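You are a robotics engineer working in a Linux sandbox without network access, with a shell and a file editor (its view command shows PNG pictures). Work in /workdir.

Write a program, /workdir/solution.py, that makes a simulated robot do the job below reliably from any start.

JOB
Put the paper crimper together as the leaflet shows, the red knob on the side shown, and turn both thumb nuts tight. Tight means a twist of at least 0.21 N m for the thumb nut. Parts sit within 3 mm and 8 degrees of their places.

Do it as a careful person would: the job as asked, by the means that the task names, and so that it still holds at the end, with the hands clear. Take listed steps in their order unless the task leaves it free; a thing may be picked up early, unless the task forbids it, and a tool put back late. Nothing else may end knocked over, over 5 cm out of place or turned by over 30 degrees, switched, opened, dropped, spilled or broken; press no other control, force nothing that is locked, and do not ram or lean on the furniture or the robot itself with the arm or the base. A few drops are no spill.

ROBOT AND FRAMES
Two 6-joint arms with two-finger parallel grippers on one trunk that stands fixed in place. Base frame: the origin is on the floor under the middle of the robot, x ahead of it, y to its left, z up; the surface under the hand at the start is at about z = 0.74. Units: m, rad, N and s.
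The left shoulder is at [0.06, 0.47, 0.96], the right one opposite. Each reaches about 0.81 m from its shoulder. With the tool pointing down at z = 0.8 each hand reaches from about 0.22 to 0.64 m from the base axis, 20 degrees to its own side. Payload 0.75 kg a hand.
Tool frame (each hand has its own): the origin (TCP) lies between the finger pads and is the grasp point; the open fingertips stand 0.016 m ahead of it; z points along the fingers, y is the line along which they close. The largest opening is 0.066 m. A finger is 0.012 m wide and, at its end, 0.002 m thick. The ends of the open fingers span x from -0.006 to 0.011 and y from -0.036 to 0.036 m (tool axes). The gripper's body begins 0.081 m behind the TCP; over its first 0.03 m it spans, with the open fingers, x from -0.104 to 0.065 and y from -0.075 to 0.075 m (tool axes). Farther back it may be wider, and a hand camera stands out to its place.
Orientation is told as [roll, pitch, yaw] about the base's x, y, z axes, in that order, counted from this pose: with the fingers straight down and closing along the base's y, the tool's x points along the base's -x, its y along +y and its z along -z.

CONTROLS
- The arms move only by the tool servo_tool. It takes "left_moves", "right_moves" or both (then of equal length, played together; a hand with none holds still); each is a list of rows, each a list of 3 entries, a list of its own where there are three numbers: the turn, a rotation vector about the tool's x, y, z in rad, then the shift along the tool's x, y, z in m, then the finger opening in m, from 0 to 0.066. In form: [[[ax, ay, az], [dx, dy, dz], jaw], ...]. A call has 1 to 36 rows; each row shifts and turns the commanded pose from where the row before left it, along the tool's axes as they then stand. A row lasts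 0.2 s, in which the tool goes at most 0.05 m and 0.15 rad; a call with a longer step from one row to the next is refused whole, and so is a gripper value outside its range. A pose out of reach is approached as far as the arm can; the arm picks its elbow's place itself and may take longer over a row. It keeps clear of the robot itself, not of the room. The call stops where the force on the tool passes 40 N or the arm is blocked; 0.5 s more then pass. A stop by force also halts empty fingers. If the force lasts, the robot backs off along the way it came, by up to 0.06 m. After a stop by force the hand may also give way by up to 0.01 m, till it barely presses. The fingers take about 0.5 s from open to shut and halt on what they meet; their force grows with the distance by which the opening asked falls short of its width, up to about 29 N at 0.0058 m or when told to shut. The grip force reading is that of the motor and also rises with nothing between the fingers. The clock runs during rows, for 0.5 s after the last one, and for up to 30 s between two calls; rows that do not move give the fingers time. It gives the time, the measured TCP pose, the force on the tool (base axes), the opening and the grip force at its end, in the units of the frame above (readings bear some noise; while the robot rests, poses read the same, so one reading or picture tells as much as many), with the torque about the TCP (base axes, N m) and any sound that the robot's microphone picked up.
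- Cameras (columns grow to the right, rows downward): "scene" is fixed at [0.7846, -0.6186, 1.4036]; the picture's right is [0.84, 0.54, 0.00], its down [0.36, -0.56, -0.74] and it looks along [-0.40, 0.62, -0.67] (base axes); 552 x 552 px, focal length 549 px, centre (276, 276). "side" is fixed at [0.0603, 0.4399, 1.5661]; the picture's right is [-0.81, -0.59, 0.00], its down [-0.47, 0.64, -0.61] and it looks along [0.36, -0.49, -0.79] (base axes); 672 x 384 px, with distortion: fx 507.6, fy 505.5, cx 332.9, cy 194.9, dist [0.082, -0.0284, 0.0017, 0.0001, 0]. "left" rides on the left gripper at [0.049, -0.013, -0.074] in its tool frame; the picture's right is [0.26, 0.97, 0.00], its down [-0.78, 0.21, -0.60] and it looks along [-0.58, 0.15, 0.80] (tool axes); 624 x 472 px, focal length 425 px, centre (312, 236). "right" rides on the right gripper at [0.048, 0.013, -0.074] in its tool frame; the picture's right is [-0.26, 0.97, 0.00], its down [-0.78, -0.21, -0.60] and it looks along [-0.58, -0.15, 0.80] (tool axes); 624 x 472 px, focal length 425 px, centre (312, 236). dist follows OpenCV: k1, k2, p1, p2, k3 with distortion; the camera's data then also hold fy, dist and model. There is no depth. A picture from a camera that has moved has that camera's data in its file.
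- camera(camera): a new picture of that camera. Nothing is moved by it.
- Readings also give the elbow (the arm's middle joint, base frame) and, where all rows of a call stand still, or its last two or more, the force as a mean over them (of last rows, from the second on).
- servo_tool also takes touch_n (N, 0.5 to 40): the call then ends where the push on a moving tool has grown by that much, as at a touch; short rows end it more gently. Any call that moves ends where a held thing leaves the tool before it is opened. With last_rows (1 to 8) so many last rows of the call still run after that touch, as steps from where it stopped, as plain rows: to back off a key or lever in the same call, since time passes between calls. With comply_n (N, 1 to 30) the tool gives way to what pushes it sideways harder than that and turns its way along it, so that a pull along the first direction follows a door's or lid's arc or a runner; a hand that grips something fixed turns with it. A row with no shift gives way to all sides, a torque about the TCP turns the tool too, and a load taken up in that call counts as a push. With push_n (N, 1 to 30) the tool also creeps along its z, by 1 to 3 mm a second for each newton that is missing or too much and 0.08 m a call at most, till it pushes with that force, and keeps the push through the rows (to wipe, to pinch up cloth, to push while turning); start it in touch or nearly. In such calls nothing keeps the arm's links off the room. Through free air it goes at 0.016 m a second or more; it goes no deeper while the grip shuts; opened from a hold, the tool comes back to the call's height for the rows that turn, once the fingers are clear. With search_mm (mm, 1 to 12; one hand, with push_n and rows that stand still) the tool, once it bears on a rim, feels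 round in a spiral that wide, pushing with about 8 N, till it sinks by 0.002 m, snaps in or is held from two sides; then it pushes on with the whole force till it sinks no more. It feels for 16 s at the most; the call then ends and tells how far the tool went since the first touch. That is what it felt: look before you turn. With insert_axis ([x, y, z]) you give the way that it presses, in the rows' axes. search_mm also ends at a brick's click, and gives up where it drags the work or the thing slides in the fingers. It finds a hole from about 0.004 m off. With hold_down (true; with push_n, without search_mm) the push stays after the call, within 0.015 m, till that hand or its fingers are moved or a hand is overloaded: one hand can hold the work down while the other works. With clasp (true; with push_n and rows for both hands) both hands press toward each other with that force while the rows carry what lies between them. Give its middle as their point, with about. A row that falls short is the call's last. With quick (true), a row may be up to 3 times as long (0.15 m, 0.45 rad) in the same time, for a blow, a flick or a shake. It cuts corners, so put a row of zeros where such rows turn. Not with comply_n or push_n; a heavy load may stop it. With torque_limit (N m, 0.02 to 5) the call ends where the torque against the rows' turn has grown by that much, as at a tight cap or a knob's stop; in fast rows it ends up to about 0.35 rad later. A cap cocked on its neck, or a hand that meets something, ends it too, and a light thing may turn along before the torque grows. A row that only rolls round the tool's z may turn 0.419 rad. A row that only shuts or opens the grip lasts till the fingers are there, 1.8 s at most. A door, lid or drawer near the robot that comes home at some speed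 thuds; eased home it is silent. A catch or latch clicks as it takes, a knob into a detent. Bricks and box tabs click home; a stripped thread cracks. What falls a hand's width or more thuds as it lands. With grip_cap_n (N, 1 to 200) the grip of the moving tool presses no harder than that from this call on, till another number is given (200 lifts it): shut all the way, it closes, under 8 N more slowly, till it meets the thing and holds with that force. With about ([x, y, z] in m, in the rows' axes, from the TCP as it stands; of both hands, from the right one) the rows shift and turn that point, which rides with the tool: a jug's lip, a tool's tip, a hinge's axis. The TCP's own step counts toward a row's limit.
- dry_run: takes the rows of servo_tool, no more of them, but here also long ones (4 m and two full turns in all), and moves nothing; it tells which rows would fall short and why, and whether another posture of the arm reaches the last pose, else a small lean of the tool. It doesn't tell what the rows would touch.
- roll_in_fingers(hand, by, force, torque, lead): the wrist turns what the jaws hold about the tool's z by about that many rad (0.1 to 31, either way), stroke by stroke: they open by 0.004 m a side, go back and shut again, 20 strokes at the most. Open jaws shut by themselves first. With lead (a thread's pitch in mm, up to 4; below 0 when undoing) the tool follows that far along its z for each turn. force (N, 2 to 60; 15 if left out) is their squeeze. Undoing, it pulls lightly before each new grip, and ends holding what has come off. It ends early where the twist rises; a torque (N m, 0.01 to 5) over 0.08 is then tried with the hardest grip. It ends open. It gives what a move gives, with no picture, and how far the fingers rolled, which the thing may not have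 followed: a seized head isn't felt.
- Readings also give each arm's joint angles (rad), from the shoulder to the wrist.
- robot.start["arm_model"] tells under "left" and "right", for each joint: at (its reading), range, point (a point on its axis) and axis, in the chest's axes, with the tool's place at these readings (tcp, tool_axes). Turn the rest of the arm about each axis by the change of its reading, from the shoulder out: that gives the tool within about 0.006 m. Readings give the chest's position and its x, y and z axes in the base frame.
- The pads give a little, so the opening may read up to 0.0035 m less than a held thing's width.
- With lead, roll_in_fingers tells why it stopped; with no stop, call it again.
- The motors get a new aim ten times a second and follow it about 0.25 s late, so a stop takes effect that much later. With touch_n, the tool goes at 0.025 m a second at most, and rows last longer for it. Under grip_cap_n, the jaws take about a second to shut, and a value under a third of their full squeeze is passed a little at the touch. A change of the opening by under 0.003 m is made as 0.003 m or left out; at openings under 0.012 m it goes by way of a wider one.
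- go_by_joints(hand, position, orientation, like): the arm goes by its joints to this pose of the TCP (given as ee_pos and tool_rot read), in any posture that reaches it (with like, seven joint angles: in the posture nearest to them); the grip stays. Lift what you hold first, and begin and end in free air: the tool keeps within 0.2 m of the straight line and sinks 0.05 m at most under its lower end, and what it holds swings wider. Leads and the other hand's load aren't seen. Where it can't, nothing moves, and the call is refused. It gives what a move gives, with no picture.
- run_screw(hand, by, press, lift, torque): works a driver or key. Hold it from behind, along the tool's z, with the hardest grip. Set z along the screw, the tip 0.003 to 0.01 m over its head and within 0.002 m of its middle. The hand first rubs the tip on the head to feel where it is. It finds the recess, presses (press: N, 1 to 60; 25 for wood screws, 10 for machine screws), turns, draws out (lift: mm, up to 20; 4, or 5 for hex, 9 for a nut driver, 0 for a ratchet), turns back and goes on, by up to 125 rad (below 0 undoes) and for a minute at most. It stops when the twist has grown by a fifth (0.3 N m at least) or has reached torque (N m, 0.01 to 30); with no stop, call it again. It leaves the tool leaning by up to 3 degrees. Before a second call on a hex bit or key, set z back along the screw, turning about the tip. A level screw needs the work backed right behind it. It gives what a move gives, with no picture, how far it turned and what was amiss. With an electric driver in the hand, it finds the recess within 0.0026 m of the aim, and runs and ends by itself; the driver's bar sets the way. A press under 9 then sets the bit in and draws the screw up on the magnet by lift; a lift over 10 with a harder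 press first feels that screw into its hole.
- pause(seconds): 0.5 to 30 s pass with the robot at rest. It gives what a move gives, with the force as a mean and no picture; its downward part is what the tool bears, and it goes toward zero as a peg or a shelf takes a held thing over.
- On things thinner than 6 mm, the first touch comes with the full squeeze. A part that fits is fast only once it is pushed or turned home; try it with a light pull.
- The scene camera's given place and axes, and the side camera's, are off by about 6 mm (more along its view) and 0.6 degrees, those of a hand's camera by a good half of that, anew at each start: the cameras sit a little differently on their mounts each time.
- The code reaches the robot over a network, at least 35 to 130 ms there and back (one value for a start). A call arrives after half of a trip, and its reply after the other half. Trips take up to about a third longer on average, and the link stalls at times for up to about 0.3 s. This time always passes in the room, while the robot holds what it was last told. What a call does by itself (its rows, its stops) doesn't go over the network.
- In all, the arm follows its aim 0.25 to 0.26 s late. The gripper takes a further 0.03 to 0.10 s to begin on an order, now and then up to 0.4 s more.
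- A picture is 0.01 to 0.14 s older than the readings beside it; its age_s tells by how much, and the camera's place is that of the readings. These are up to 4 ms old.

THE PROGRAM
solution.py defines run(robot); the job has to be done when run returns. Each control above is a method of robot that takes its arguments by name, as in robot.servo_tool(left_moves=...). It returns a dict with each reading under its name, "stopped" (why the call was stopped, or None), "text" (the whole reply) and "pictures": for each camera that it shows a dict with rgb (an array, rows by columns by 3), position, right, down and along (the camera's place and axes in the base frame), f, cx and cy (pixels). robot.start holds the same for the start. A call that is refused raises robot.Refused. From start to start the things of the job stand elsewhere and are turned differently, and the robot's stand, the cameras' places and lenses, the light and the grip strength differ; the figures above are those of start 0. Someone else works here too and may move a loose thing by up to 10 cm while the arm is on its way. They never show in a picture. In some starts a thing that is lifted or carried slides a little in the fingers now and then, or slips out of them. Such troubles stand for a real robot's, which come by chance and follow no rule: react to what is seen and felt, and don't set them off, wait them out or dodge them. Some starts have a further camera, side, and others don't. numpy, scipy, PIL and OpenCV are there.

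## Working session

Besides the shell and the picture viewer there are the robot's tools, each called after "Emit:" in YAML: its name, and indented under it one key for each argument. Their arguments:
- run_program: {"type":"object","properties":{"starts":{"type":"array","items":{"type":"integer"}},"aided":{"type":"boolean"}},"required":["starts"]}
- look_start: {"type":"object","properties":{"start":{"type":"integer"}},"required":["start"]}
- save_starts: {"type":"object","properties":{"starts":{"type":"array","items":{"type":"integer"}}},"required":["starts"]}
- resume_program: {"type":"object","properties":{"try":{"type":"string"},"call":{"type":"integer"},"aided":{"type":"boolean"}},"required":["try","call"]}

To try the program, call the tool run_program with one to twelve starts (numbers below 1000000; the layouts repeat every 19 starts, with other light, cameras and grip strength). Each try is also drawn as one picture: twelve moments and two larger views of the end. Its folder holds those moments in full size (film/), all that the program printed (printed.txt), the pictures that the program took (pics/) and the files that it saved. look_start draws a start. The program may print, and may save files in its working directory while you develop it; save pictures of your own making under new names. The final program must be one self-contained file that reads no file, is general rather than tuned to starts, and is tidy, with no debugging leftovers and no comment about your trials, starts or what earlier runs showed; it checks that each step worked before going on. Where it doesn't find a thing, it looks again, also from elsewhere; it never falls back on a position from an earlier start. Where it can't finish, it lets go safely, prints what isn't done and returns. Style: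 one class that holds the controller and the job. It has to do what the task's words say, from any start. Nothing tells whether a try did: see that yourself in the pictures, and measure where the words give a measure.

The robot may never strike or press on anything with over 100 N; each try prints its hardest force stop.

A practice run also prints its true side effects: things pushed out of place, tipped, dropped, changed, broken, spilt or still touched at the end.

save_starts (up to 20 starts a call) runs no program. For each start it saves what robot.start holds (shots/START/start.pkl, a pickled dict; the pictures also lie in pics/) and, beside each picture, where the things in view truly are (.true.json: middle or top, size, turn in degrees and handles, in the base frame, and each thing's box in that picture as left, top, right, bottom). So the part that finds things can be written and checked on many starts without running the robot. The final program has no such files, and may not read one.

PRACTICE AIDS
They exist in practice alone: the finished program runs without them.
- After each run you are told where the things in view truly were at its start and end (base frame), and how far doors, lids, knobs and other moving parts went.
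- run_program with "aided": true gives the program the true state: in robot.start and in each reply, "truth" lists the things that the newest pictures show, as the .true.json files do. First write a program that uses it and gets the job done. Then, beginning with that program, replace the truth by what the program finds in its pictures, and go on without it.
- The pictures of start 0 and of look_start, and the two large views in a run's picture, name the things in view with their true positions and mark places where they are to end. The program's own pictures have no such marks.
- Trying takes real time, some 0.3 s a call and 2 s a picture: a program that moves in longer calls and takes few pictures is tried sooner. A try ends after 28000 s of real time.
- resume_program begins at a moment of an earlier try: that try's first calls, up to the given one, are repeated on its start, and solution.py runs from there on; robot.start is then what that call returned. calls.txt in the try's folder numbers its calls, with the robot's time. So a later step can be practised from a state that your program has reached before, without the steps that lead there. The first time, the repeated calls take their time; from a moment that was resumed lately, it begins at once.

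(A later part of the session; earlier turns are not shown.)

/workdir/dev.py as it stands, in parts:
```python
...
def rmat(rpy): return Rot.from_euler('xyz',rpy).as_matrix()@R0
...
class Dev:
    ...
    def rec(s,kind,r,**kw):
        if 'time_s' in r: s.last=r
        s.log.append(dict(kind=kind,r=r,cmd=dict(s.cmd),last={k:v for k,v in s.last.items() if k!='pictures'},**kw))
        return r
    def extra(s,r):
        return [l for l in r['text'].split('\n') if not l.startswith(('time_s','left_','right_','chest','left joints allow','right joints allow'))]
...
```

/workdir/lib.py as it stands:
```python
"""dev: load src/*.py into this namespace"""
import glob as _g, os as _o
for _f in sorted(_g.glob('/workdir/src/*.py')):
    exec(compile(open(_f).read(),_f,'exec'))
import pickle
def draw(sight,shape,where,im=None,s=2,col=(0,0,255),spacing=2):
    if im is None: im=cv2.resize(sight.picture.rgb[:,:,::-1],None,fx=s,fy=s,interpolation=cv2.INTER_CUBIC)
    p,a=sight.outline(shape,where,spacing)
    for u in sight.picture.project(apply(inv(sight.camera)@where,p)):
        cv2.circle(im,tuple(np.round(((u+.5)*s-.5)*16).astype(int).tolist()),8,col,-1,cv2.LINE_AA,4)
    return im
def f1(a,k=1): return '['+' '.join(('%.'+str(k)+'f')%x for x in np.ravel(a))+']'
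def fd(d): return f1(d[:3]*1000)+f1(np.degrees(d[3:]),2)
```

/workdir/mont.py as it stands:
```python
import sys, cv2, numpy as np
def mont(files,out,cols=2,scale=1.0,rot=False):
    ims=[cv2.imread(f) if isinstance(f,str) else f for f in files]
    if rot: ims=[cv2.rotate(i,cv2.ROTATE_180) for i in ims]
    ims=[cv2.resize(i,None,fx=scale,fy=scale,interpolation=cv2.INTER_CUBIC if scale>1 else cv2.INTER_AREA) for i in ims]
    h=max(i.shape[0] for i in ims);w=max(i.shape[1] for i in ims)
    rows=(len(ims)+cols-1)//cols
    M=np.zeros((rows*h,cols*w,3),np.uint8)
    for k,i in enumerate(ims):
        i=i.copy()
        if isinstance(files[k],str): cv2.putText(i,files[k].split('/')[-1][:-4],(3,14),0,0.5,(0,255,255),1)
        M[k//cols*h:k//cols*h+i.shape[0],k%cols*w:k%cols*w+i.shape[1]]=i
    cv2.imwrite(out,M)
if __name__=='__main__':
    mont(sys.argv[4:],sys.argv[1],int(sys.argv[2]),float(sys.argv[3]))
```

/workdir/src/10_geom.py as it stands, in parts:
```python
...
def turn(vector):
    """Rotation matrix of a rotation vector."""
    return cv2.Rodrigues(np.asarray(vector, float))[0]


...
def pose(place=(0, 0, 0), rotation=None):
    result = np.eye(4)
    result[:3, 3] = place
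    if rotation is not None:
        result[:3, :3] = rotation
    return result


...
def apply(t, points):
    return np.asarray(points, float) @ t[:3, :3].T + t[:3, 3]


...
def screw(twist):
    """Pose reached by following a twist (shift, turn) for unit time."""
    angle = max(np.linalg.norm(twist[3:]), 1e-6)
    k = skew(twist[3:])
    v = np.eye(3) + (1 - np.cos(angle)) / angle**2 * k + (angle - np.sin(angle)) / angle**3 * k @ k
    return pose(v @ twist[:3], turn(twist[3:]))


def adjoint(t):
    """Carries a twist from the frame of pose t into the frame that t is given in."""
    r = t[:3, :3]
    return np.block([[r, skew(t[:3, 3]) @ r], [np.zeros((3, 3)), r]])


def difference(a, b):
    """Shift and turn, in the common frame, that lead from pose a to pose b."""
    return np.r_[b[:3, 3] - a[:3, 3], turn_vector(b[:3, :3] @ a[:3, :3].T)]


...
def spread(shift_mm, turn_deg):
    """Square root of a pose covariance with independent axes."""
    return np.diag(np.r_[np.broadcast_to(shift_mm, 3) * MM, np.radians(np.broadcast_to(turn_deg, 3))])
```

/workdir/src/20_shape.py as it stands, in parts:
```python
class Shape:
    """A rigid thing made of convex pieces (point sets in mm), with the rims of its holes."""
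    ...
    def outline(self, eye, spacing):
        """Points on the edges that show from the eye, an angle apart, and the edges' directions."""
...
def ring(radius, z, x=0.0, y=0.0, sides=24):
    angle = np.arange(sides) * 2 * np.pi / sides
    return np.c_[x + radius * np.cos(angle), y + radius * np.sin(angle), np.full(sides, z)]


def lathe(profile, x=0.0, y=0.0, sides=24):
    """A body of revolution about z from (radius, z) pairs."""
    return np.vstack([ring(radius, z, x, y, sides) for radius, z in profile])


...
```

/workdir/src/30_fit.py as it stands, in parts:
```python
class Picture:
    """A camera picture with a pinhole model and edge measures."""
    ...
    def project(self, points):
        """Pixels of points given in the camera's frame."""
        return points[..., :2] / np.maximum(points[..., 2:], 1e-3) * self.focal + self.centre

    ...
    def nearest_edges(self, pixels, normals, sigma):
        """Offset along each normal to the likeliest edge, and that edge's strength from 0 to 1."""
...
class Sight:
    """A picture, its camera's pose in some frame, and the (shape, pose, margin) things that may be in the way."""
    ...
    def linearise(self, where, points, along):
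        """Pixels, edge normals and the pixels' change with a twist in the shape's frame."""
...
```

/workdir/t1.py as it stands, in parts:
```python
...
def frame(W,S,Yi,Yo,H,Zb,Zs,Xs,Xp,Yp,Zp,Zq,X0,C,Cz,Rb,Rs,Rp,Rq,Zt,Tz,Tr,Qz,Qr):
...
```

View /workdir/v/a.png

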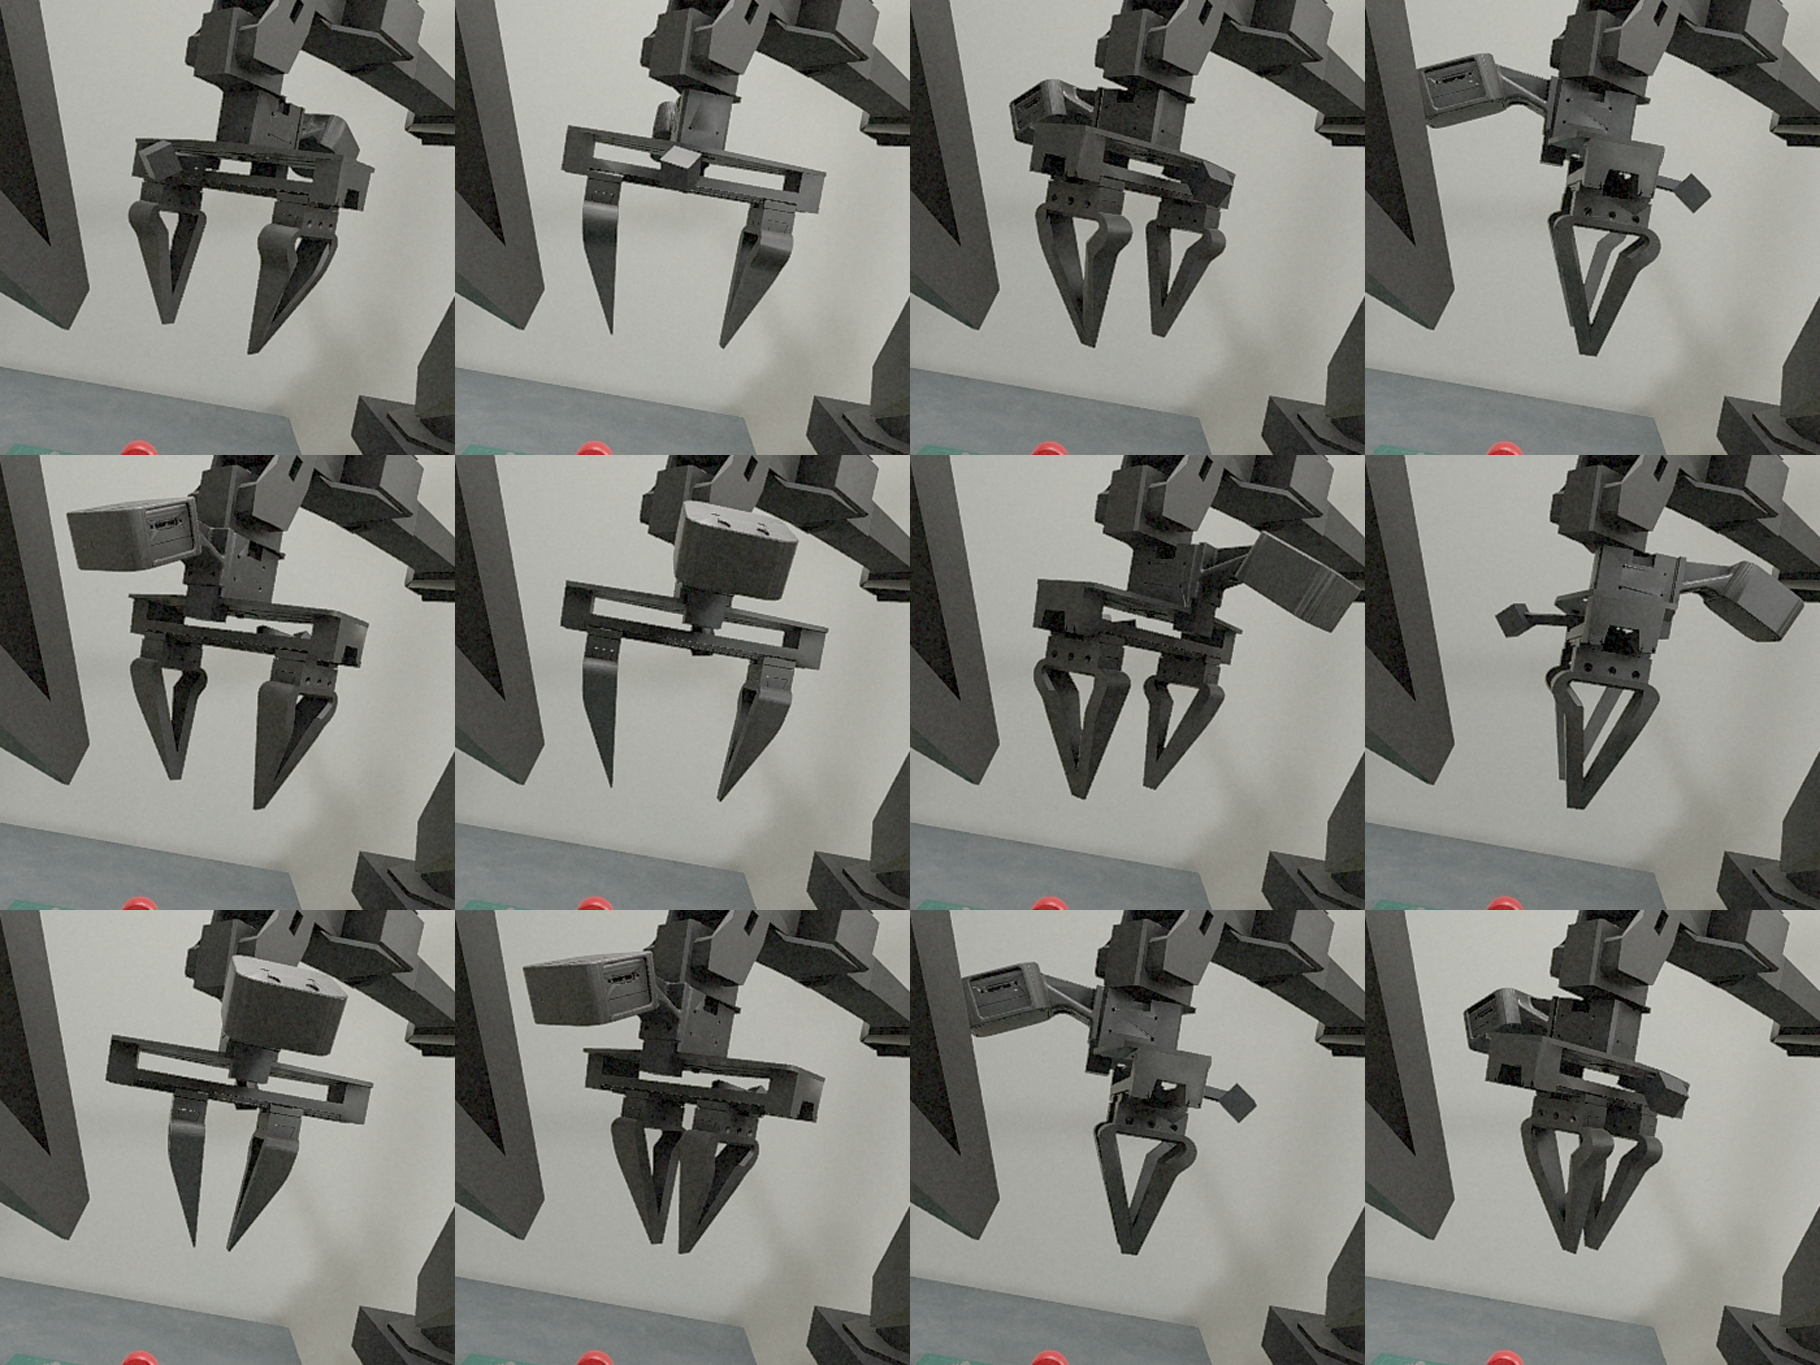

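```bash
cd /workdir && cat > t7.py <<'E'
from lib import *
from mont import mont
import dev
L=pickle.load(open('runs/010_start19/log.pkl','rb'))
V=[]
for l in L:
    if l['kind']=='pic' and l['tag']=='turn':
        p=Picture(l['r']['pictures']['left']);T=pose(l['last']['right_ee_pos'],dev.rmat(l['last']['right_tool_rot']))
        g=cv2.GaussianBlur(p.rgb.mean(2).astype(np.float32),(0,0),.6)
        V.append((p,T,l['last']['right_opening'],g<105))
print([v[2] for v in V])
# tips: in unrotated picture fingers point up; local extreme points
C0=V[0][0].told
def tips(m):
    sub=m[135:330,190:400];top=np.where(sub.any(0),sub.argmax(0),999).astype(float)
    from scipy.signal import find_peaks
    pk,_=find_peaks(-top,prominence=25,plateau_size=1)
    out=[]
    for k in pk:
        if top[k]<70:
            ys,xs=np.nonzero(sub[int(top[k]):int(top[k])+2,max(0,k-9):k+10]);out.append((xs.mean()+max(0,k-9)+190,top[k]+135+.2))
    return np.array(out)
TP=[tips(v[3]) for v in V]
def res(x):
    C=C0@screw(x[:6]);r=[]
    for (p,T,g,m),tp in zip(V,TP):
        u=p.project(apply(inv(C)@T,[[x[6],s*(g/2+x[7]),.016] for s in(1,-1)]))
        for t in tp: r+=list(u[np.linalg.norm(u-t,axis=1).argmin()]-t)
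    return np.r_[r,x[:3]/.02,x[3:6]/.1]
x=np.zeros(8)
x[3:5]=0
best=None
for a in(-.06,0,.06):
  for b in(-.06,0,.06):
    x[3:5]=a,b;s=least_squares(res,x,loss='soft_l1',x_scale=.01)
    if best is None or s.cost<best.cost: best=s
x=best.x;print(fd(x[:6]),x[6:]*1e3,np.abs(best.fun).mean(),[len(t) for t in TP])
C=C0@screw(x[:6]);pickle.dump([(v[0],inv(v[1])@C,v[2]) for v in V],open('/tmp/turn.pkl','wb'))
xs,ys,zs=np.arange(-110,80,1.),np.arange(-85,86,1.),np.arange(-150,22,1.)
G=np.stack(np.meshgrid(xs,ys,zs,indexing='ij'),-1).reshape(-1,3).astype(np.float32)*1e-3
for p,T,g,m in V:
    Q=G.copy();f=G[:,2]>-.066;Q[f,1]+=np.sign(G[f,1])*(g-.066)/2
    u=np.round(p.project(apply(inv(C)@T,Q))).astype(int).clip(0,[623,471])
    ok=m[u[:,1],u[:,0]]
    if g<.05: ok|=G[:,0]>.036
    G=G[ok]
G=np.round(G*1e3).astype(int)
for z in list(range(16,-20,-4))+list(range(-20,-150,-8)):
    s=G[(G[:,2]==z)&(G[:,1]>=0)];f=s[s[:,1]>25]
    if len(f): print(z,'x',f[:,0].min(),f[:,0].max(),'y',f[:,1].min(),f[:,1].max(),'| all x',s[:,0].min(),s[:,0].max())
ims=[]
for a,b,A,B in((0,2,xs,zs),(1,2,ys,zs),(0,1,xs,ys)):
    im=np.zeros((len(B),len(A)));np.add.at(im,(G[:,b]-int(B[0]),G[:,a]-int(A[0])),1)
    im=np.repeat((255-np.minimum(im*3+60*(im>0),255))[...,None],3,2).astype(np.uint8);im=cv2.resize(im,None,fx=3,fy=3,interpolation=0)
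    for k in range(-140,100,20):
        cv2.line(im,(int(k-A[0])*3+1,0),(int(k-A[0])*3+1,999),(0,0,255) if k==0 else (200,160,0));cv2.line(im,(0,int(k-B[0])*3+1),(999,int(k-B[0])*3+1),(0,0,255) if k==0 else (200,160,0))
    ims.append(im)
mont(ims,'v/a.png',3)
E
./py t7.py
```

```text
[0.0659, 0.0659, 0.0659, 0.0659, 0.0659, 0.0659, 0.0659, 0.0659, 0.0202, 0.0202, 0.0202, 0.0202, 0.0202, 0.0202, 0.0202, 0.0202]
[176.7 -46.5 -145.3][-12.48 -19.70 9.49] [-3.11841165 40.65772923] 11.462096839198672 [5, 3, 1, 2, 2, 2, 2, 1, 8, 1, 3, 0, 2, 1, 3, 2]
```

View /workdir/v/a.png

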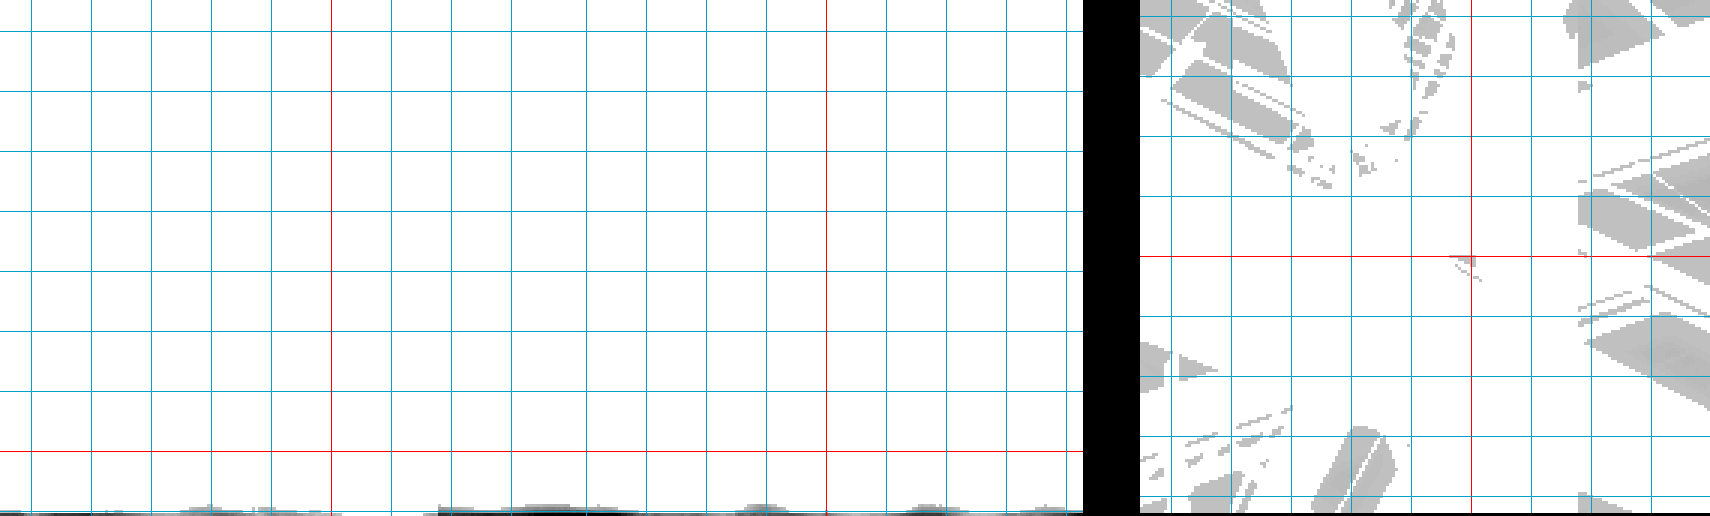

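```bash
cd /workdir && python - <<'E'
s=open('t7.py').read()
s=s.replace('g<105','g<68').replace("TP=[tips(v[3]) for v in V]","""TP=[[(168,323),(254,353)],[(157,334),(269,348)],[(179,346),(249,336)],[(223,355)],[(175,324),(259,354)],[(156,332),(265,345)],[(169,343),(239,334)],[(211,353)],[],[],[(194,337),(229,340)],[(202,333),(229,343)],[(220,344)],[(206,342),(227,339)],[],[]]
TP=[[np.array([623,471])-((np.array(t)+.5)/1.3-.5+[130,30]) for t in tp] for tp in TP]""").replace("x_scale=.01","f_scale=2")
open('t7.py','w').write(s)
E
./py t7.py
```

```text
[0.0659, 0.0659, 0.0659, 0.0659, 0.0659, 0.0659, 0.0659, 0.0659, 0.0202, 0.0202, 0.0202, 0.0202, 0.0202, 0.0202, 0.0202, 0.0202]
[11.1 0.4 1.7][5.04 -2.23 2.83] [3.54420041 0.62872444] 0.6688533715069895 [2, 2, 2, 1, 2, 2, 2, 1, 0, 0, 2, 2, 1, 2, 0, 0]
12 x -1 8 y 35 35 | all x -1 8
8 x -4 9 y 35 37 | all x -4 9
4 x -6 10 y 36 39 | all x -6 10
0 x -7 11 y 36 41 | all x -7 11
-4 x -9 12 y 36 43 | all x -9 12
-8 x -10 13 y 37 44 | all x -10 13
-12 x -12 13 y 37 46 | all x -12 13
-16 x -14 15 y 38 48 | all x -14 15
-20 x -16 15 y 38 50 | all x -16 15
-28 x -19 16 y 39 53 | all x -19 16
-36 x -22 18 y 39 56 | all x -22 18
-44 x -25 25 y 40 58 | all x -25 25
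-52 x -28 26 y 42 59 | all x -28 26
-60 x -22 18 y 42 59 | all x -22 18
-76 x -24 55 y 26 75 | all x -24 59
-84 x -24 53 y 26 75 | all x -24 61
-92 x -24 18 y 26 75 | all x -24 18
-100 x 1 8 y 26 28 | all x -106 20
-108 x -110 -9 y 26 83 | all x -110 10
-116 x -14 -9 y 26 26 | all x -109 10
-140 x -14 -6 y 26 31 | all x -15 16
```

View /workdir/v/a.png

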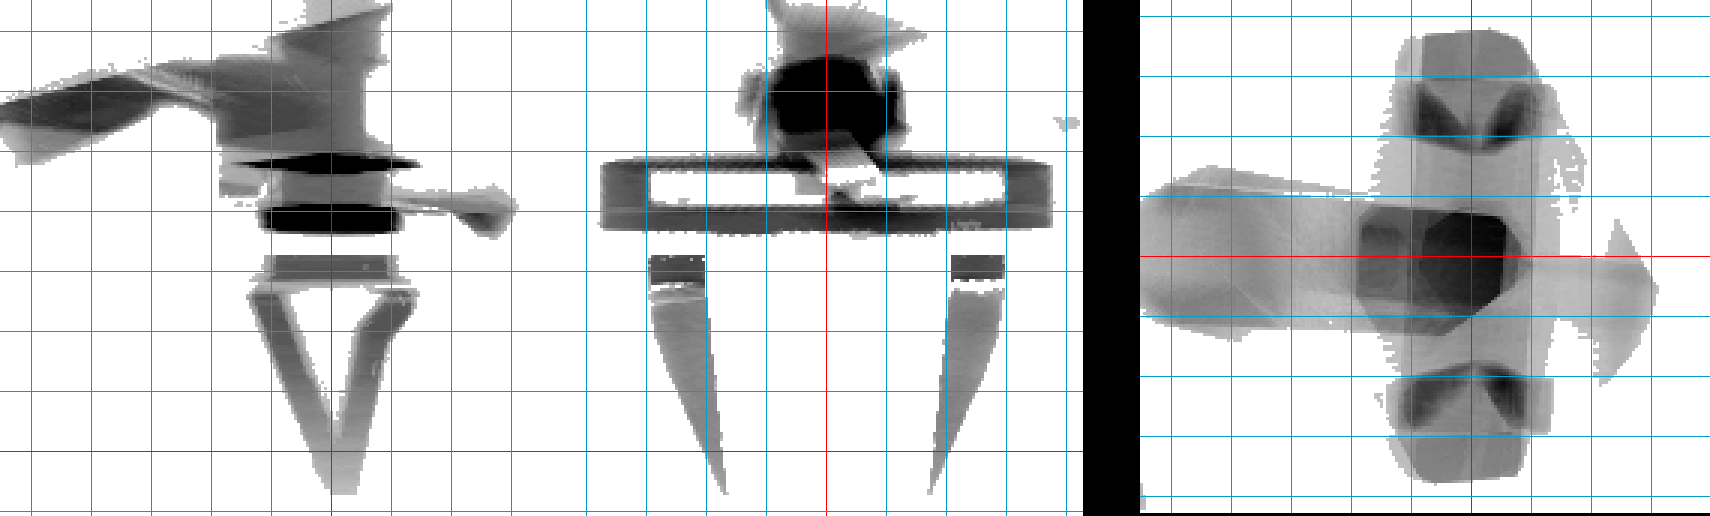

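```bash
cd /workdir
cat > caldim.py <<'E'
from lib import *
def caldim(build,dims,free,obs,iters=5,sig0=1.5,prior=2.0,verbose=True,spacing=2.5):
    """obs: list of [sights, pose, basis]; a sight may carry .extra (kwargs for build); obs[3]=prior mean pose"""
    dims=dict(dims);d0=dict(dims);xs=[np.zeros(o[2].shape[1]) for o in obs];g0=[o[3] if len(o)>3 else o[1] for o in obs]
    for i,o in enumerate(obs):
        if len(o)>3: xs[i]=least_squares(lambda x:difference(g0[i]@screw(o[2]@x),o[1])*[1,1,1,.02,.02,.02]*1e3,xs[i]).x
    for it in range(iters):
        sig=max(0.8,sig0*0.75**it);h=0.15;cache={}
        nb=[o[2].shape[1] for o in obs];off=np.r_[0,np.cumsum(nb)]+len(free)
        A=[];G=[];W=[]
        for i,o in enumerate(obs):
            for s in o[0]:
                ex=getattr(s,'extra',{});key=tuple(ex.items())
                if key not in cache: cache[key]=build(**dims,**ex),[build(**{**dims,k:dims[k]+h},**ex) for k in free]
                S,Sd=cache[key]
                p,a=s.outline(S,o[1],spacing)
                if hasattr(s,'keep'): k=s.keep(p,a);p,a=p[k],a[k]
                if not len(p): continue
                px,n,ch=s.linearise(o[1],p,a);g,st=s.picture.nearest_edges(px,n,sig)
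                J=np.zeros((len(p),off[-1]),np.float32);J[:,off[i]:off[i+1]]=np.einsum('ni,nij->nj',n,ch)@o[2]
                eye=apply(inv(o[1]),s.camera[:3,3])
                for k,S2 in enumerate(Sd):
                    e=S2.edges;aa,bb,n1,n2=e[:,:3],e[:,3:6],e[:,6:9],e[:,9:12]
                    f,sn=((eye-aa)*n1).sum(1)>0,((eye-aa)*n2).sum(1)>0
                    sh=(f!=sn)|(f&(e[:,12]>0));aa,bb=aa[sh],bb[sh];u=bb-aa;L=np.linalg.norm(u,axis=1);u=u/L[:,None]
                    t=np.clip(p@u.T-(aa*u).sum(1),0,L);q=aa[None]+t[...,None]*u[None]
                    dd=np.linalg.norm(q-p[:,None],axis=2)+(1-np.abs(a@u.T))*2e-3
                    j=dd.argmin(1);q=q[np.arange(len(p)),j];ok=dd[np.arange(len(p)),j]<4e-4
                    J[:,k]=np.einsum('ni,nij,nj->n',n,ch[:,:,:3],q-p)/h*ok
                A.append(J);G.append(g);W.append(st)
        A=np.vstack(A);G=np.concatenate(G);W=np.concatenate(W);x=np.zeros(off[-1])
        P=np.r_[np.full(len(free),1/prior**2),np.ones(off[-1]-len(free))];x0=np.r_[[dims[k]-d0[k] for k in free],np.concatenate(xs)]
        for _ in range(4):
            w=W/(1+((G-A@x)/(0.7*sig))**2)**2*.25;H=A.T@(A*w[:,None])+np.diag(P);x=np.linalg.solve(H,A.T@(w*G)-P*x0)
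        for k,n in enumerate(free): dims[n]+=x[k]
        for i,o in enumerate(obs): xs[i]+=x[off[i]:off[i+1]];o[1]=g0[i]@screw(o[2]@xs[i])
        m=np.mean(np.minimum(W/.6,1)*np.exp(-.5*((G-A@x)/.8)**2))
    sd=np.sqrt(np.diag(np.linalg.inv(H)))
    if verbose: print('match %.3f rms %.2f'%(m,np.sqrt((w*(G-A@x)**2).sum()/w.sum())),', '.join('%s=%.2f(%.2f)'%(k,dims[k],sd[i]) for i,k in enumerate(free)))
    return dims
E
cat > t8.py <<'E'
from caldim import *
from mont import mont
import dev
D=dict(x0=0,x1=7,y0=0.2,t=.8,xa=-21,xb=17.5,yi=6,yo=22,xc=-21,xd=17.5)
def fingers(x0,x1,y0,t,xa,xb,yi,yo,xc,xd,g):
    f=np.vstack([box((x0,x1),(y0,y0+t),(16,)),box((xa,xb),(yi,),(-34,)),box((xa,xb),(yo,),(-34,))])+[0,g/2,0]
    return Shape([f,f*[1,-1,1]])
obs=[];names=[]
for r in ['008_start3','009_start0','009_start10','009_start19','009_start6']:
    L=pickle.load(open('runs/%s/log.pkl'%r,'rb'))
    for h in('left','right'):
        S=[]
        for l in L:
            if l['kind']=='pic' and l['tag']=='jaw' and l['cam']==h and l['last'][h+'_opening']>.015:
                p=Picture(l['r']['pictures'][h]);T=pose(l['last'][h+'_ee_pos'],dev.rmat(l['last'][h+'_tool_rot']))
                s=Sight(p,inv(T)@p.told);s.extra=dict(g=l['last'][h+'_opening']*1e3);s.keep=lambda p,a:p[:,2]>-.025;S.append(s)
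        for s in S: s.camera=S[0].camera
        B=adjoint(S[0].camera)@spread(2.5,.35)
        f=fit(fingers(**D,**S[0].extra),np.eye(4),B,S[:1],tries=5)
        print(r,h,f1(S[0].camera[:3,3]*1e3),f1(S[0].picture.focal),'%.2f'%f.match,fd(difference(S[0].camera,inv(f.pose)@S[0].camera)),[s.extra['g'] for s in S])
        obs.append([S,f.pose,B,np.eye(4)]);names.append((r,h))
    del L
D=caldim(fingers,D,['x0','x1','y0','t','xa','xb','yi','yo'],obs,iters=8,sig0=5,spacing=5)
for n,o in zip(names,obs): c=o[0][0].camera;print(n,fd(difference(c,inv(o[1])@c)))
mont([draw(s,fingers(**D,**s.extra),o[1],s=1,spacing=5) for o in obs[6:8] for s in o[0][::3]],'v/a.png',2,1.3,True)
E
./py t8.py
```

```text
008_start3 left [48.9 -13.1 -74.6] [425.0 425.0] 0.51 [3.5 -3.5 0.0][0.23 0.14 -0.49] [65.9, 50.0, 35.1, 20.0]
008_start3 right [47.8 13.3 -74.0] [425.0 425.0] 0.49 [-2.3 2.2 -2.1][0.10 -0.12 0.11] [65.9, 50.0, 35.1, 20.0]
009_start0 left [48.6 -14.1 -73.7] [425.0 425.0] 0.48 [1.6 -1.3 -6.8][0.04 -0.09 -0.32] [66.10000000000001, 49.9, 35.1, 20.0]
009_start0 right [48.5 13.6 -74.7] [425.0 425.0] 0.60 [-1.7 -0.0 -4.3][-0.06 -0.23 0.07] [66.10000000000001, 49.9, 35.1, 20.0]
009_start10 left [48.9 -12.1 -74.3] [425.0 425.0] 0.63 [0.0 -0.0 0.2][0.24 0.00 -0.36] [65.9, 50.0, 35.2, 20.0]
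009_start10 right [48.6 12.6 -74.7] [425.0 425.0] 0.54 [1.9 -1.1 -4.2][0.02 -0.12 0.16] [65.9, 50.0, 35.2, 20.0]
009_start19 left [48.8 -14.0 -73.9] [425.0 425.0] 0.56 [3.1 0.5 -6.4][0.18 -0.11 -0.46] [65.9, 49.9, 34.9, 19.8]
009_start19 right [48.2 12.9 -75.1] [425.0 425.0] 0.50 [-0.1 -1.5 -2.8][-0.08 -0.00 -0.01] [65.9, 49.9, 34.9, 19.8]
009_start6 left [50.2 -13.1 -73.8] [425.0 425.0] 0.63 [-8.4 -1.1 -2.6][0.10 -0.20 -0.33] [65.9, 49.9, 35.1, 19.900000000000002]
009_start6 right [47.9 13.1 -73.6] [425.0 425.0] 0.39 [2.5 1.2 -2.7][-0.08 0.14 -0.08] [65.9, 49.9, 35.1, 19.900000000000002]
match 0.887 rms 0.21 x0=-1.85(0.64), x1=8.08(0.64), y0=-0.01(0.03), t=1.55(0.09), xa=-19.33(0.64), xb=18.01(0.62), yi=4.79(0.07), yo=23.87(0.20)
('008_start3', 'left') [2.9 -2.9 5.2][0.21 0.18 -0.37]
('008_start3', 'right') [-2.9 1.9 2.9][0.31 0.01 0.08]
('009_start0', 'left') [1.2 -0.5 -2.5][0.00 0.02 -0.10]
('009_start0', 'right') [-2.1 -0.7 0.4][-0.01 -0.20 -0.07]
('009_start10', 'left') [-0.6 0.2 5.5][0.13 0.05 -0.31]
('009_start10', 'right') [1.4 -2.0 0.8][-0.08 -0.07 -0.10]
('009_start19', 'left') [3.3 1.9 -3.2][0.32 -0.10 -0.04]
('009_start19', 'right') [-0.7 -1.3 1.3][0.15 0.04 0.30]
('009_start6', 'left') [-8.8 -0.7 1.4][-0.11 0.01 -0.26]
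('009_start6', 'right') [4.0 3.2 -5.7][-0.03 0.28 -0.04]
```

View /workdir/v/a.png

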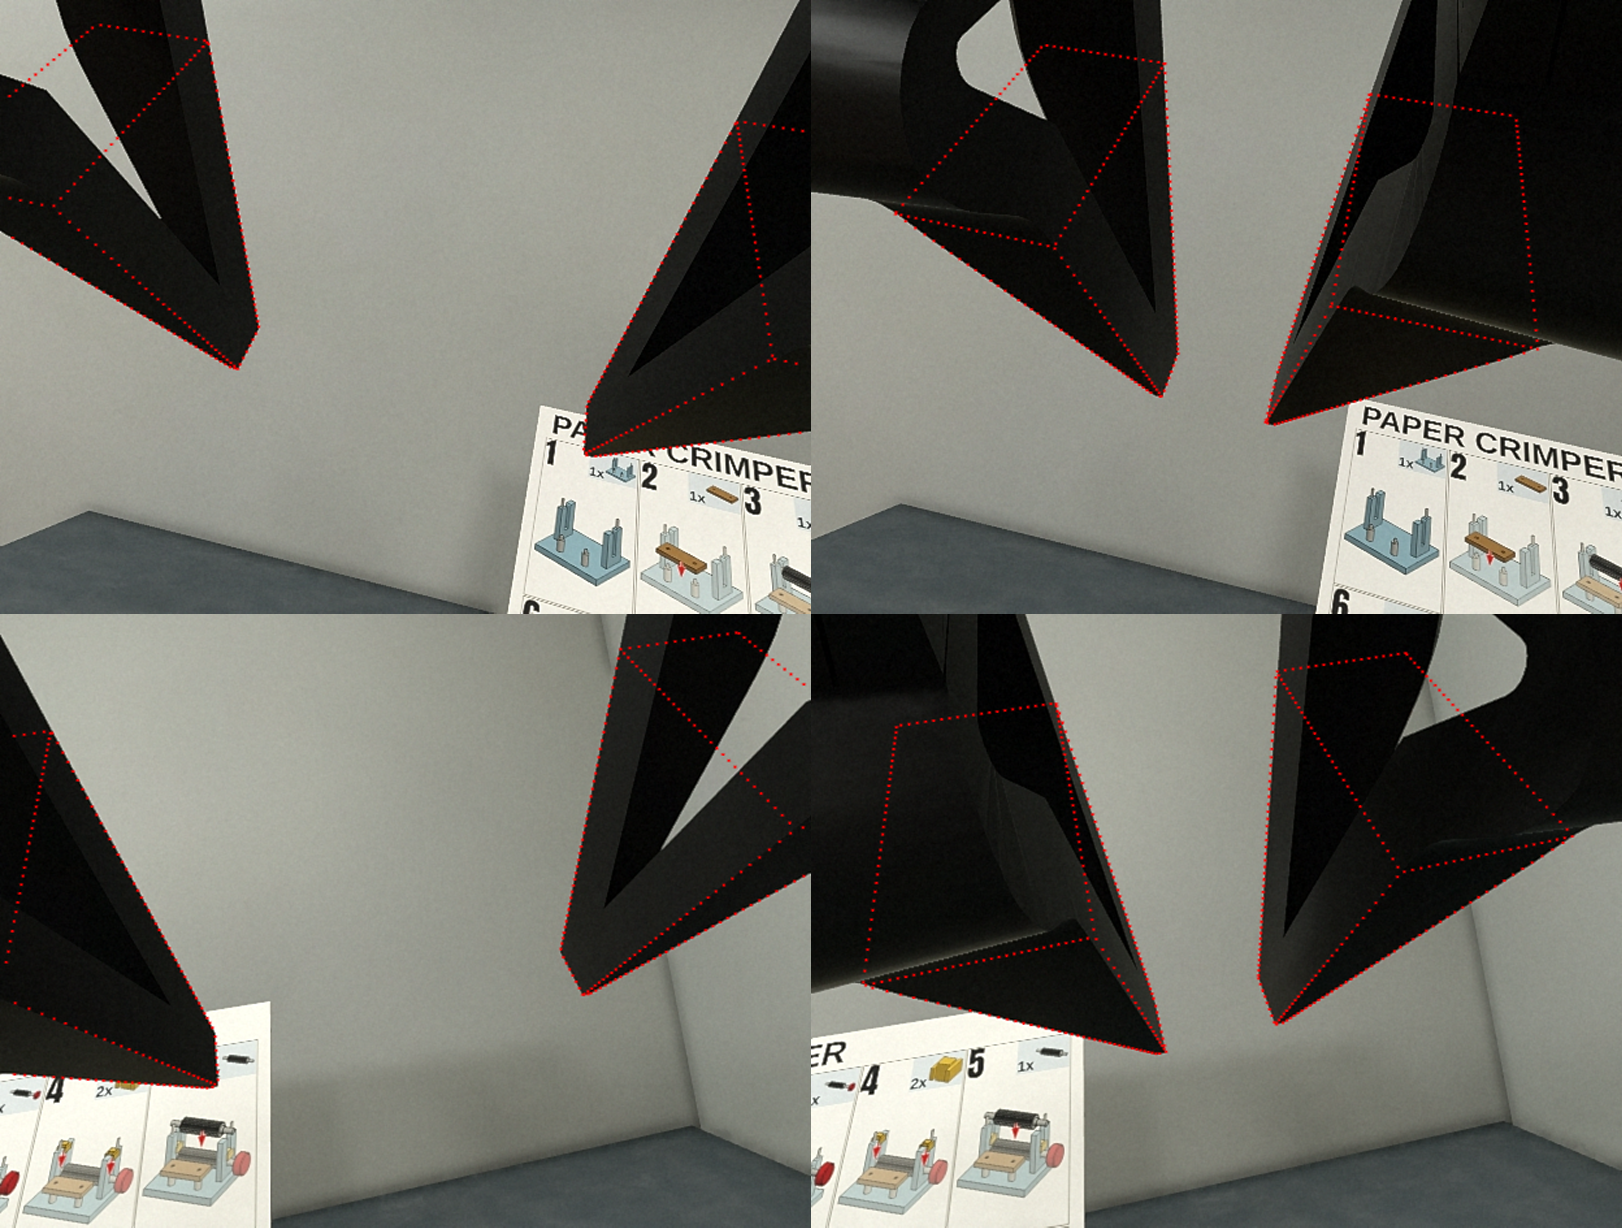

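```bash
cd /workdir && cat > t9.py <<'E'
from caldim import *
from mont import mont
import dev,t1,sys
FD=dict(t1.FD,S=6.35,Yi=52,Yo=64,H=94,Zb=14.2,Zs=34,Zt=117,Tz=2.5,Tr=.8,Rs=2.9,Rb=4.2)
F=t1.frame(**FD)
def fingers(g):
    tip=np.vstack([box((-1.5,8.5),(0,1.55),(16,)),box((-19,18.4),(4.8,23.9),(-34,))])
    root=np.vstack([box((-19,18.4),(4.8,23.9),(-34,)),box((-28,29),(6,26),(-48,-58))])
    return Shape([(p+[0,g/2,0])*[1,s,1] for p in(tip,root) for s in(1,-1)])
H=fingers(66);out=[]
for r in ['004_start0','008_start3','009_start0','009_start10','009_start19','009_start6']:
    L=pickle.load(open('runs/%s/log.pkl'%r,'rb'));mount={}
    P=[l for l in L if l['kind']=='pic' and l['cam']!='scene' and l['last'][l['cam']+'_opening']>.065]
    for l in sorted(P,key=lambda l:l['tag']!='jaw'):
        h=l['cam'];p=Picture(l['r']['pictures'][h]);T=pose(l['last'][h+'_ee_pos'],dev.rmat(l['last'][h+'_tool_rot']))
        if h not in mount:
            c=inv(T)@p.told;f=fit(H,np.eye(4),adjoint(c)@spread(3.5,.3),[Sight(p,c)],tries=6);mount[h]=inv(f.pose)@c;print(r,h,'%.2f'%f.match,fd(difference(c,mount[h])))
        if l['tag'] in('jaw','small'): continue
        cam=T@mount[h];tr=l['r'].get('truth') or [];exact=False
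        fr=[t for t in tr if t['name']=='crimper frame']
        if l['tag']=='frame' and fr:
            Rz=dev.Rz(np.radians(fr[0]['yaw']+90));c=np.array(fr[0]['centre'])+Rz@[.0175,0,0];g=pose([c[0],c[1],.749],Rz)
            f=fit(F,g,adjoint(inv(g)@cam)@spread(7,3),[Sight(p,cam,[(H,cam@inv(mount[h]),1e-3)])],tries=4)
            if f.match<.7: continue
            cam=g@inv(f.pose)@cam;exact=g
        out.append(dict(run=r,tag=l['tag'],data=l['r']['pictures'][h],cam=cam,tool=cam@inv(mount[h]),truth=tr,frame=exact))
pickle.dump(out,open('views.pkl','wb'));print(len(out))
E
./py t9.py
```

```text
004_start0 left 0.60 [2.2 -0.8 -2.3][0.05 -0.09 -0.18]
004_start0 right 0.70 [-1.6 -0.6 0.1][0.13 -0.20 -0.07]
008_start3 left 0.63 [3.4 -2.9 5.2][0.21 0.09 -0.32]
008_start3 right 0.62 [-2.4 1.8 2.8][0.26 -0.02 0.04]
009_start0 left 0.56 [1.5 -0.3 -2.4][0.07 0.05 -0.05]
009_start0 right 0.70 [-1.7 -0.6 0.5][0.02 -0.23 -0.05]
009_start10 left 0.76 [-0.2 0.1 5.6][0.09 -0.02 -0.34]
009_start10 right 0.61 [1.7 -2.0 0.5][-0.12 -0.01 -0.04]
009_start19 left 0.66 [3.8 1.6 -3.3][0.18 -0.10 -0.11]
009_start19 right 0.67 [-0.2 -1.7 1.2][-0.04 0.06 0.19]
009_start6 left 0.65 [-8.4 -0.3 1.4][0.06 0.07 -0.17]
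009_start6 right 0.58 [4.6 3.2 -5.9][-0.03 0.16 -0.05]
215
```

```bash
cd /workdir && cat > t10.py <<'E'
from caldim import *
from mont import mont
import dev,sys
def fingers(g):
    tip=np.vstack([box((-1.5,8.5),(0,1.55),(16,)),box((-19,18.4),(4.8,23.9),(-34,))])
    root=np.vstack([box((-19,18.4),(4.8,23.9),(-34,)),box((-28,29),(6,26),(-48,-58))])
    return Shape([(p+[0,g/2,0])*[1,s,1] for p in(tip,root) for s in(1,-1)])
H=fingers(66)
def block(cx,cy,h,fx,fy,fh): return Shape([box((-cx,cx),(-cy,cy),(-h/2,h/2))]+[box((-fx,fx),(s*cy,s*fy),(-fh/2,fh/2)) for s in(1,-1)])
def plate(a,b,h,hx,hy,r): return Shape([box((-a,a),(-b,b),(-h/2,h/2))],[(ring(r,k*h/2,-s*hx,s*hy),k*Z) for s in(1,-1) for k in(1,-1)])
def nut(R,h,r,c): return Shape([lathe([(R,-h/2),(R,h/2)],sides=12)],[(ring(r,k*h/2),k*Z) for k in(1,-1)])
def roller(R,L,Rc,Lc,Rs,Ls,K0=None,K1=None,Rk=None,Ck=None):
    P=[lathe([(R,-L),(R,L)])]+[lathe([(Rc,s*L),(Rc,s*Lc)]) for s in(1,-1)]+[lathe([(Rs,Lc),(Rs,Ls)]),lathe([(Rs,-Lc),(Rs,-(K0 or Ls))])]
    if K0: P.append(lathe([(Rk-Ck,-K0),(Rk,-K0-Ck),(Rk,-K1+Ck),(Rk-Ck,-K1)]))
    return Shape([p[:,[0,2,1]] for p in P])
RD=dict(R=15,L=45,Rc=8,Lc=50.5,Rs=6,Ls=72)
K={'brass spacer block':(block,dict(cx=6,cy=7,h=19,fx=11,fy=10.5,fh=15),90),'nylon pressure block':(block,dict(cx=6,cy=7,h=16,fx=11,fy=10.5,fh=12),90),
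'feed plate':(plate,dict(a=21,b=45,h=10,hx=0,hy=30,r=3.4),90),'crimper bridge':(plate,dict(a=26,b=70,h=9,hx=17,hy=58,r=3.5),90),
'thumb nut':(nut,dict(R=14,h=15,r=3.2,c=0),0),'plain roller':(roller,RD,90),'roller with red knob':(roller,dict(RD,K0=86,K1=102,Rk=21,Ck=1.5),90)}
if __name__=='__main__':
  V=pickle.load(open('views.pkl','rb'));ims=[]
  for name in sys.argv[1:]:
    name=[k for k in K if name in k][0];build,D,dy=K[name];S=build(**D);C=[]
    for v in V:
        for t in v['truth']:
            if t['name']!=name or (t['tilt']>0 and 'roller' not in name): continue
            R=dev.Rz(np.radians(t['yaw']+dy));c=np.array(t['centre'])+(R@[0,.015,0] if 'knob' in name else 0)
            if 'block' in name or 'nut' in name: c[2]=.749+D['h']/2e3
            q=apply(inv(v['cam']),c)
            if abs(q[0]/q[2])<.65 and abs(q[1]/q[2])<.48 and 0<q[2]<.27: C.append((q[2]*(1 if v['frame'] is False else .6),v,pose(c,R)))
    C.sort(key=lambda c:c[0]);obs=[]
    for _,v,g in C[:22]:
        s=Sight(Picture(v['data']),v['cam'],[(H,v['tool'],1e-3)])
        B=spread([1,1,.25],[.15,.15,6 if 'nut' in name else 1.5]) if v['frame'] is not False else spread(5,[2.5,2.5,4])
        f=fit(S,g,B,[s],spacing=2.5,tries=4);s.picture.maps={}
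        if f.match>.5 and f.count>50: obs.append([[s],f.pose,B,g])
    print(name,len(obs),sum(o[2][2,2]<1e-3 for o in obs))
    D=caldim(build,D,[k for k in D if k!='c' and not(k=='hx' and 'feed' in name) and not(k=='b')],obs,iters=6,prior=1.0)
    S=build(**D)
    for o in sorted(obs,key=lambda o:apply(inv(o[0][0].camera),o[1][:3,3])[2])[:5]:
        s=o[0][0];u=s.picture.project(apply(inv(s.camera)@o[1],np.vstack(S.pieces)));c=(u.min(0)+u.max(0))/2;w=int((u.max(0)-u.min(0)).max()*1.15)
        im=draw(s,S,o[1],s=4,spacing=2);ims.append(cv2.resize(cv2.getRectSubPix(im,(w*4,w*4),tuple(c*4)),(340,340),interpolation=cv2.INTER_AREA))
  mont(ims,'v/a.png',5,1,True)
E
./py t10.py brass nylon nut feed
```

```text
brass spacer block 7 7
match 0.790 rms 0.26 cx=5.88(0.11), cy=6.70(0.09), h=18.75(0.42), fx=10.69(0.11), fy=10.30(0.09), fh=12.67(0.35)
nylon pressure block 9 9
match 0.785 rms 0.26 cx=6.04(0.12), cy=6.48(0.08), h=15.31(0.41), fx=10.84(0.14), fy=10.41(0.09), fh=9.98(0.38)
thumb nut 18 0
match 0.787 rms 0.21 R=14.15(0.12), h=15.21(0.20), r=3.20(0.05)
feed plate 22 0
match 0.940 rms 0.16 a=20.87(0.05), h=9.50(0.06), hy=30.04(0.06), r=3.55(0.04)
```

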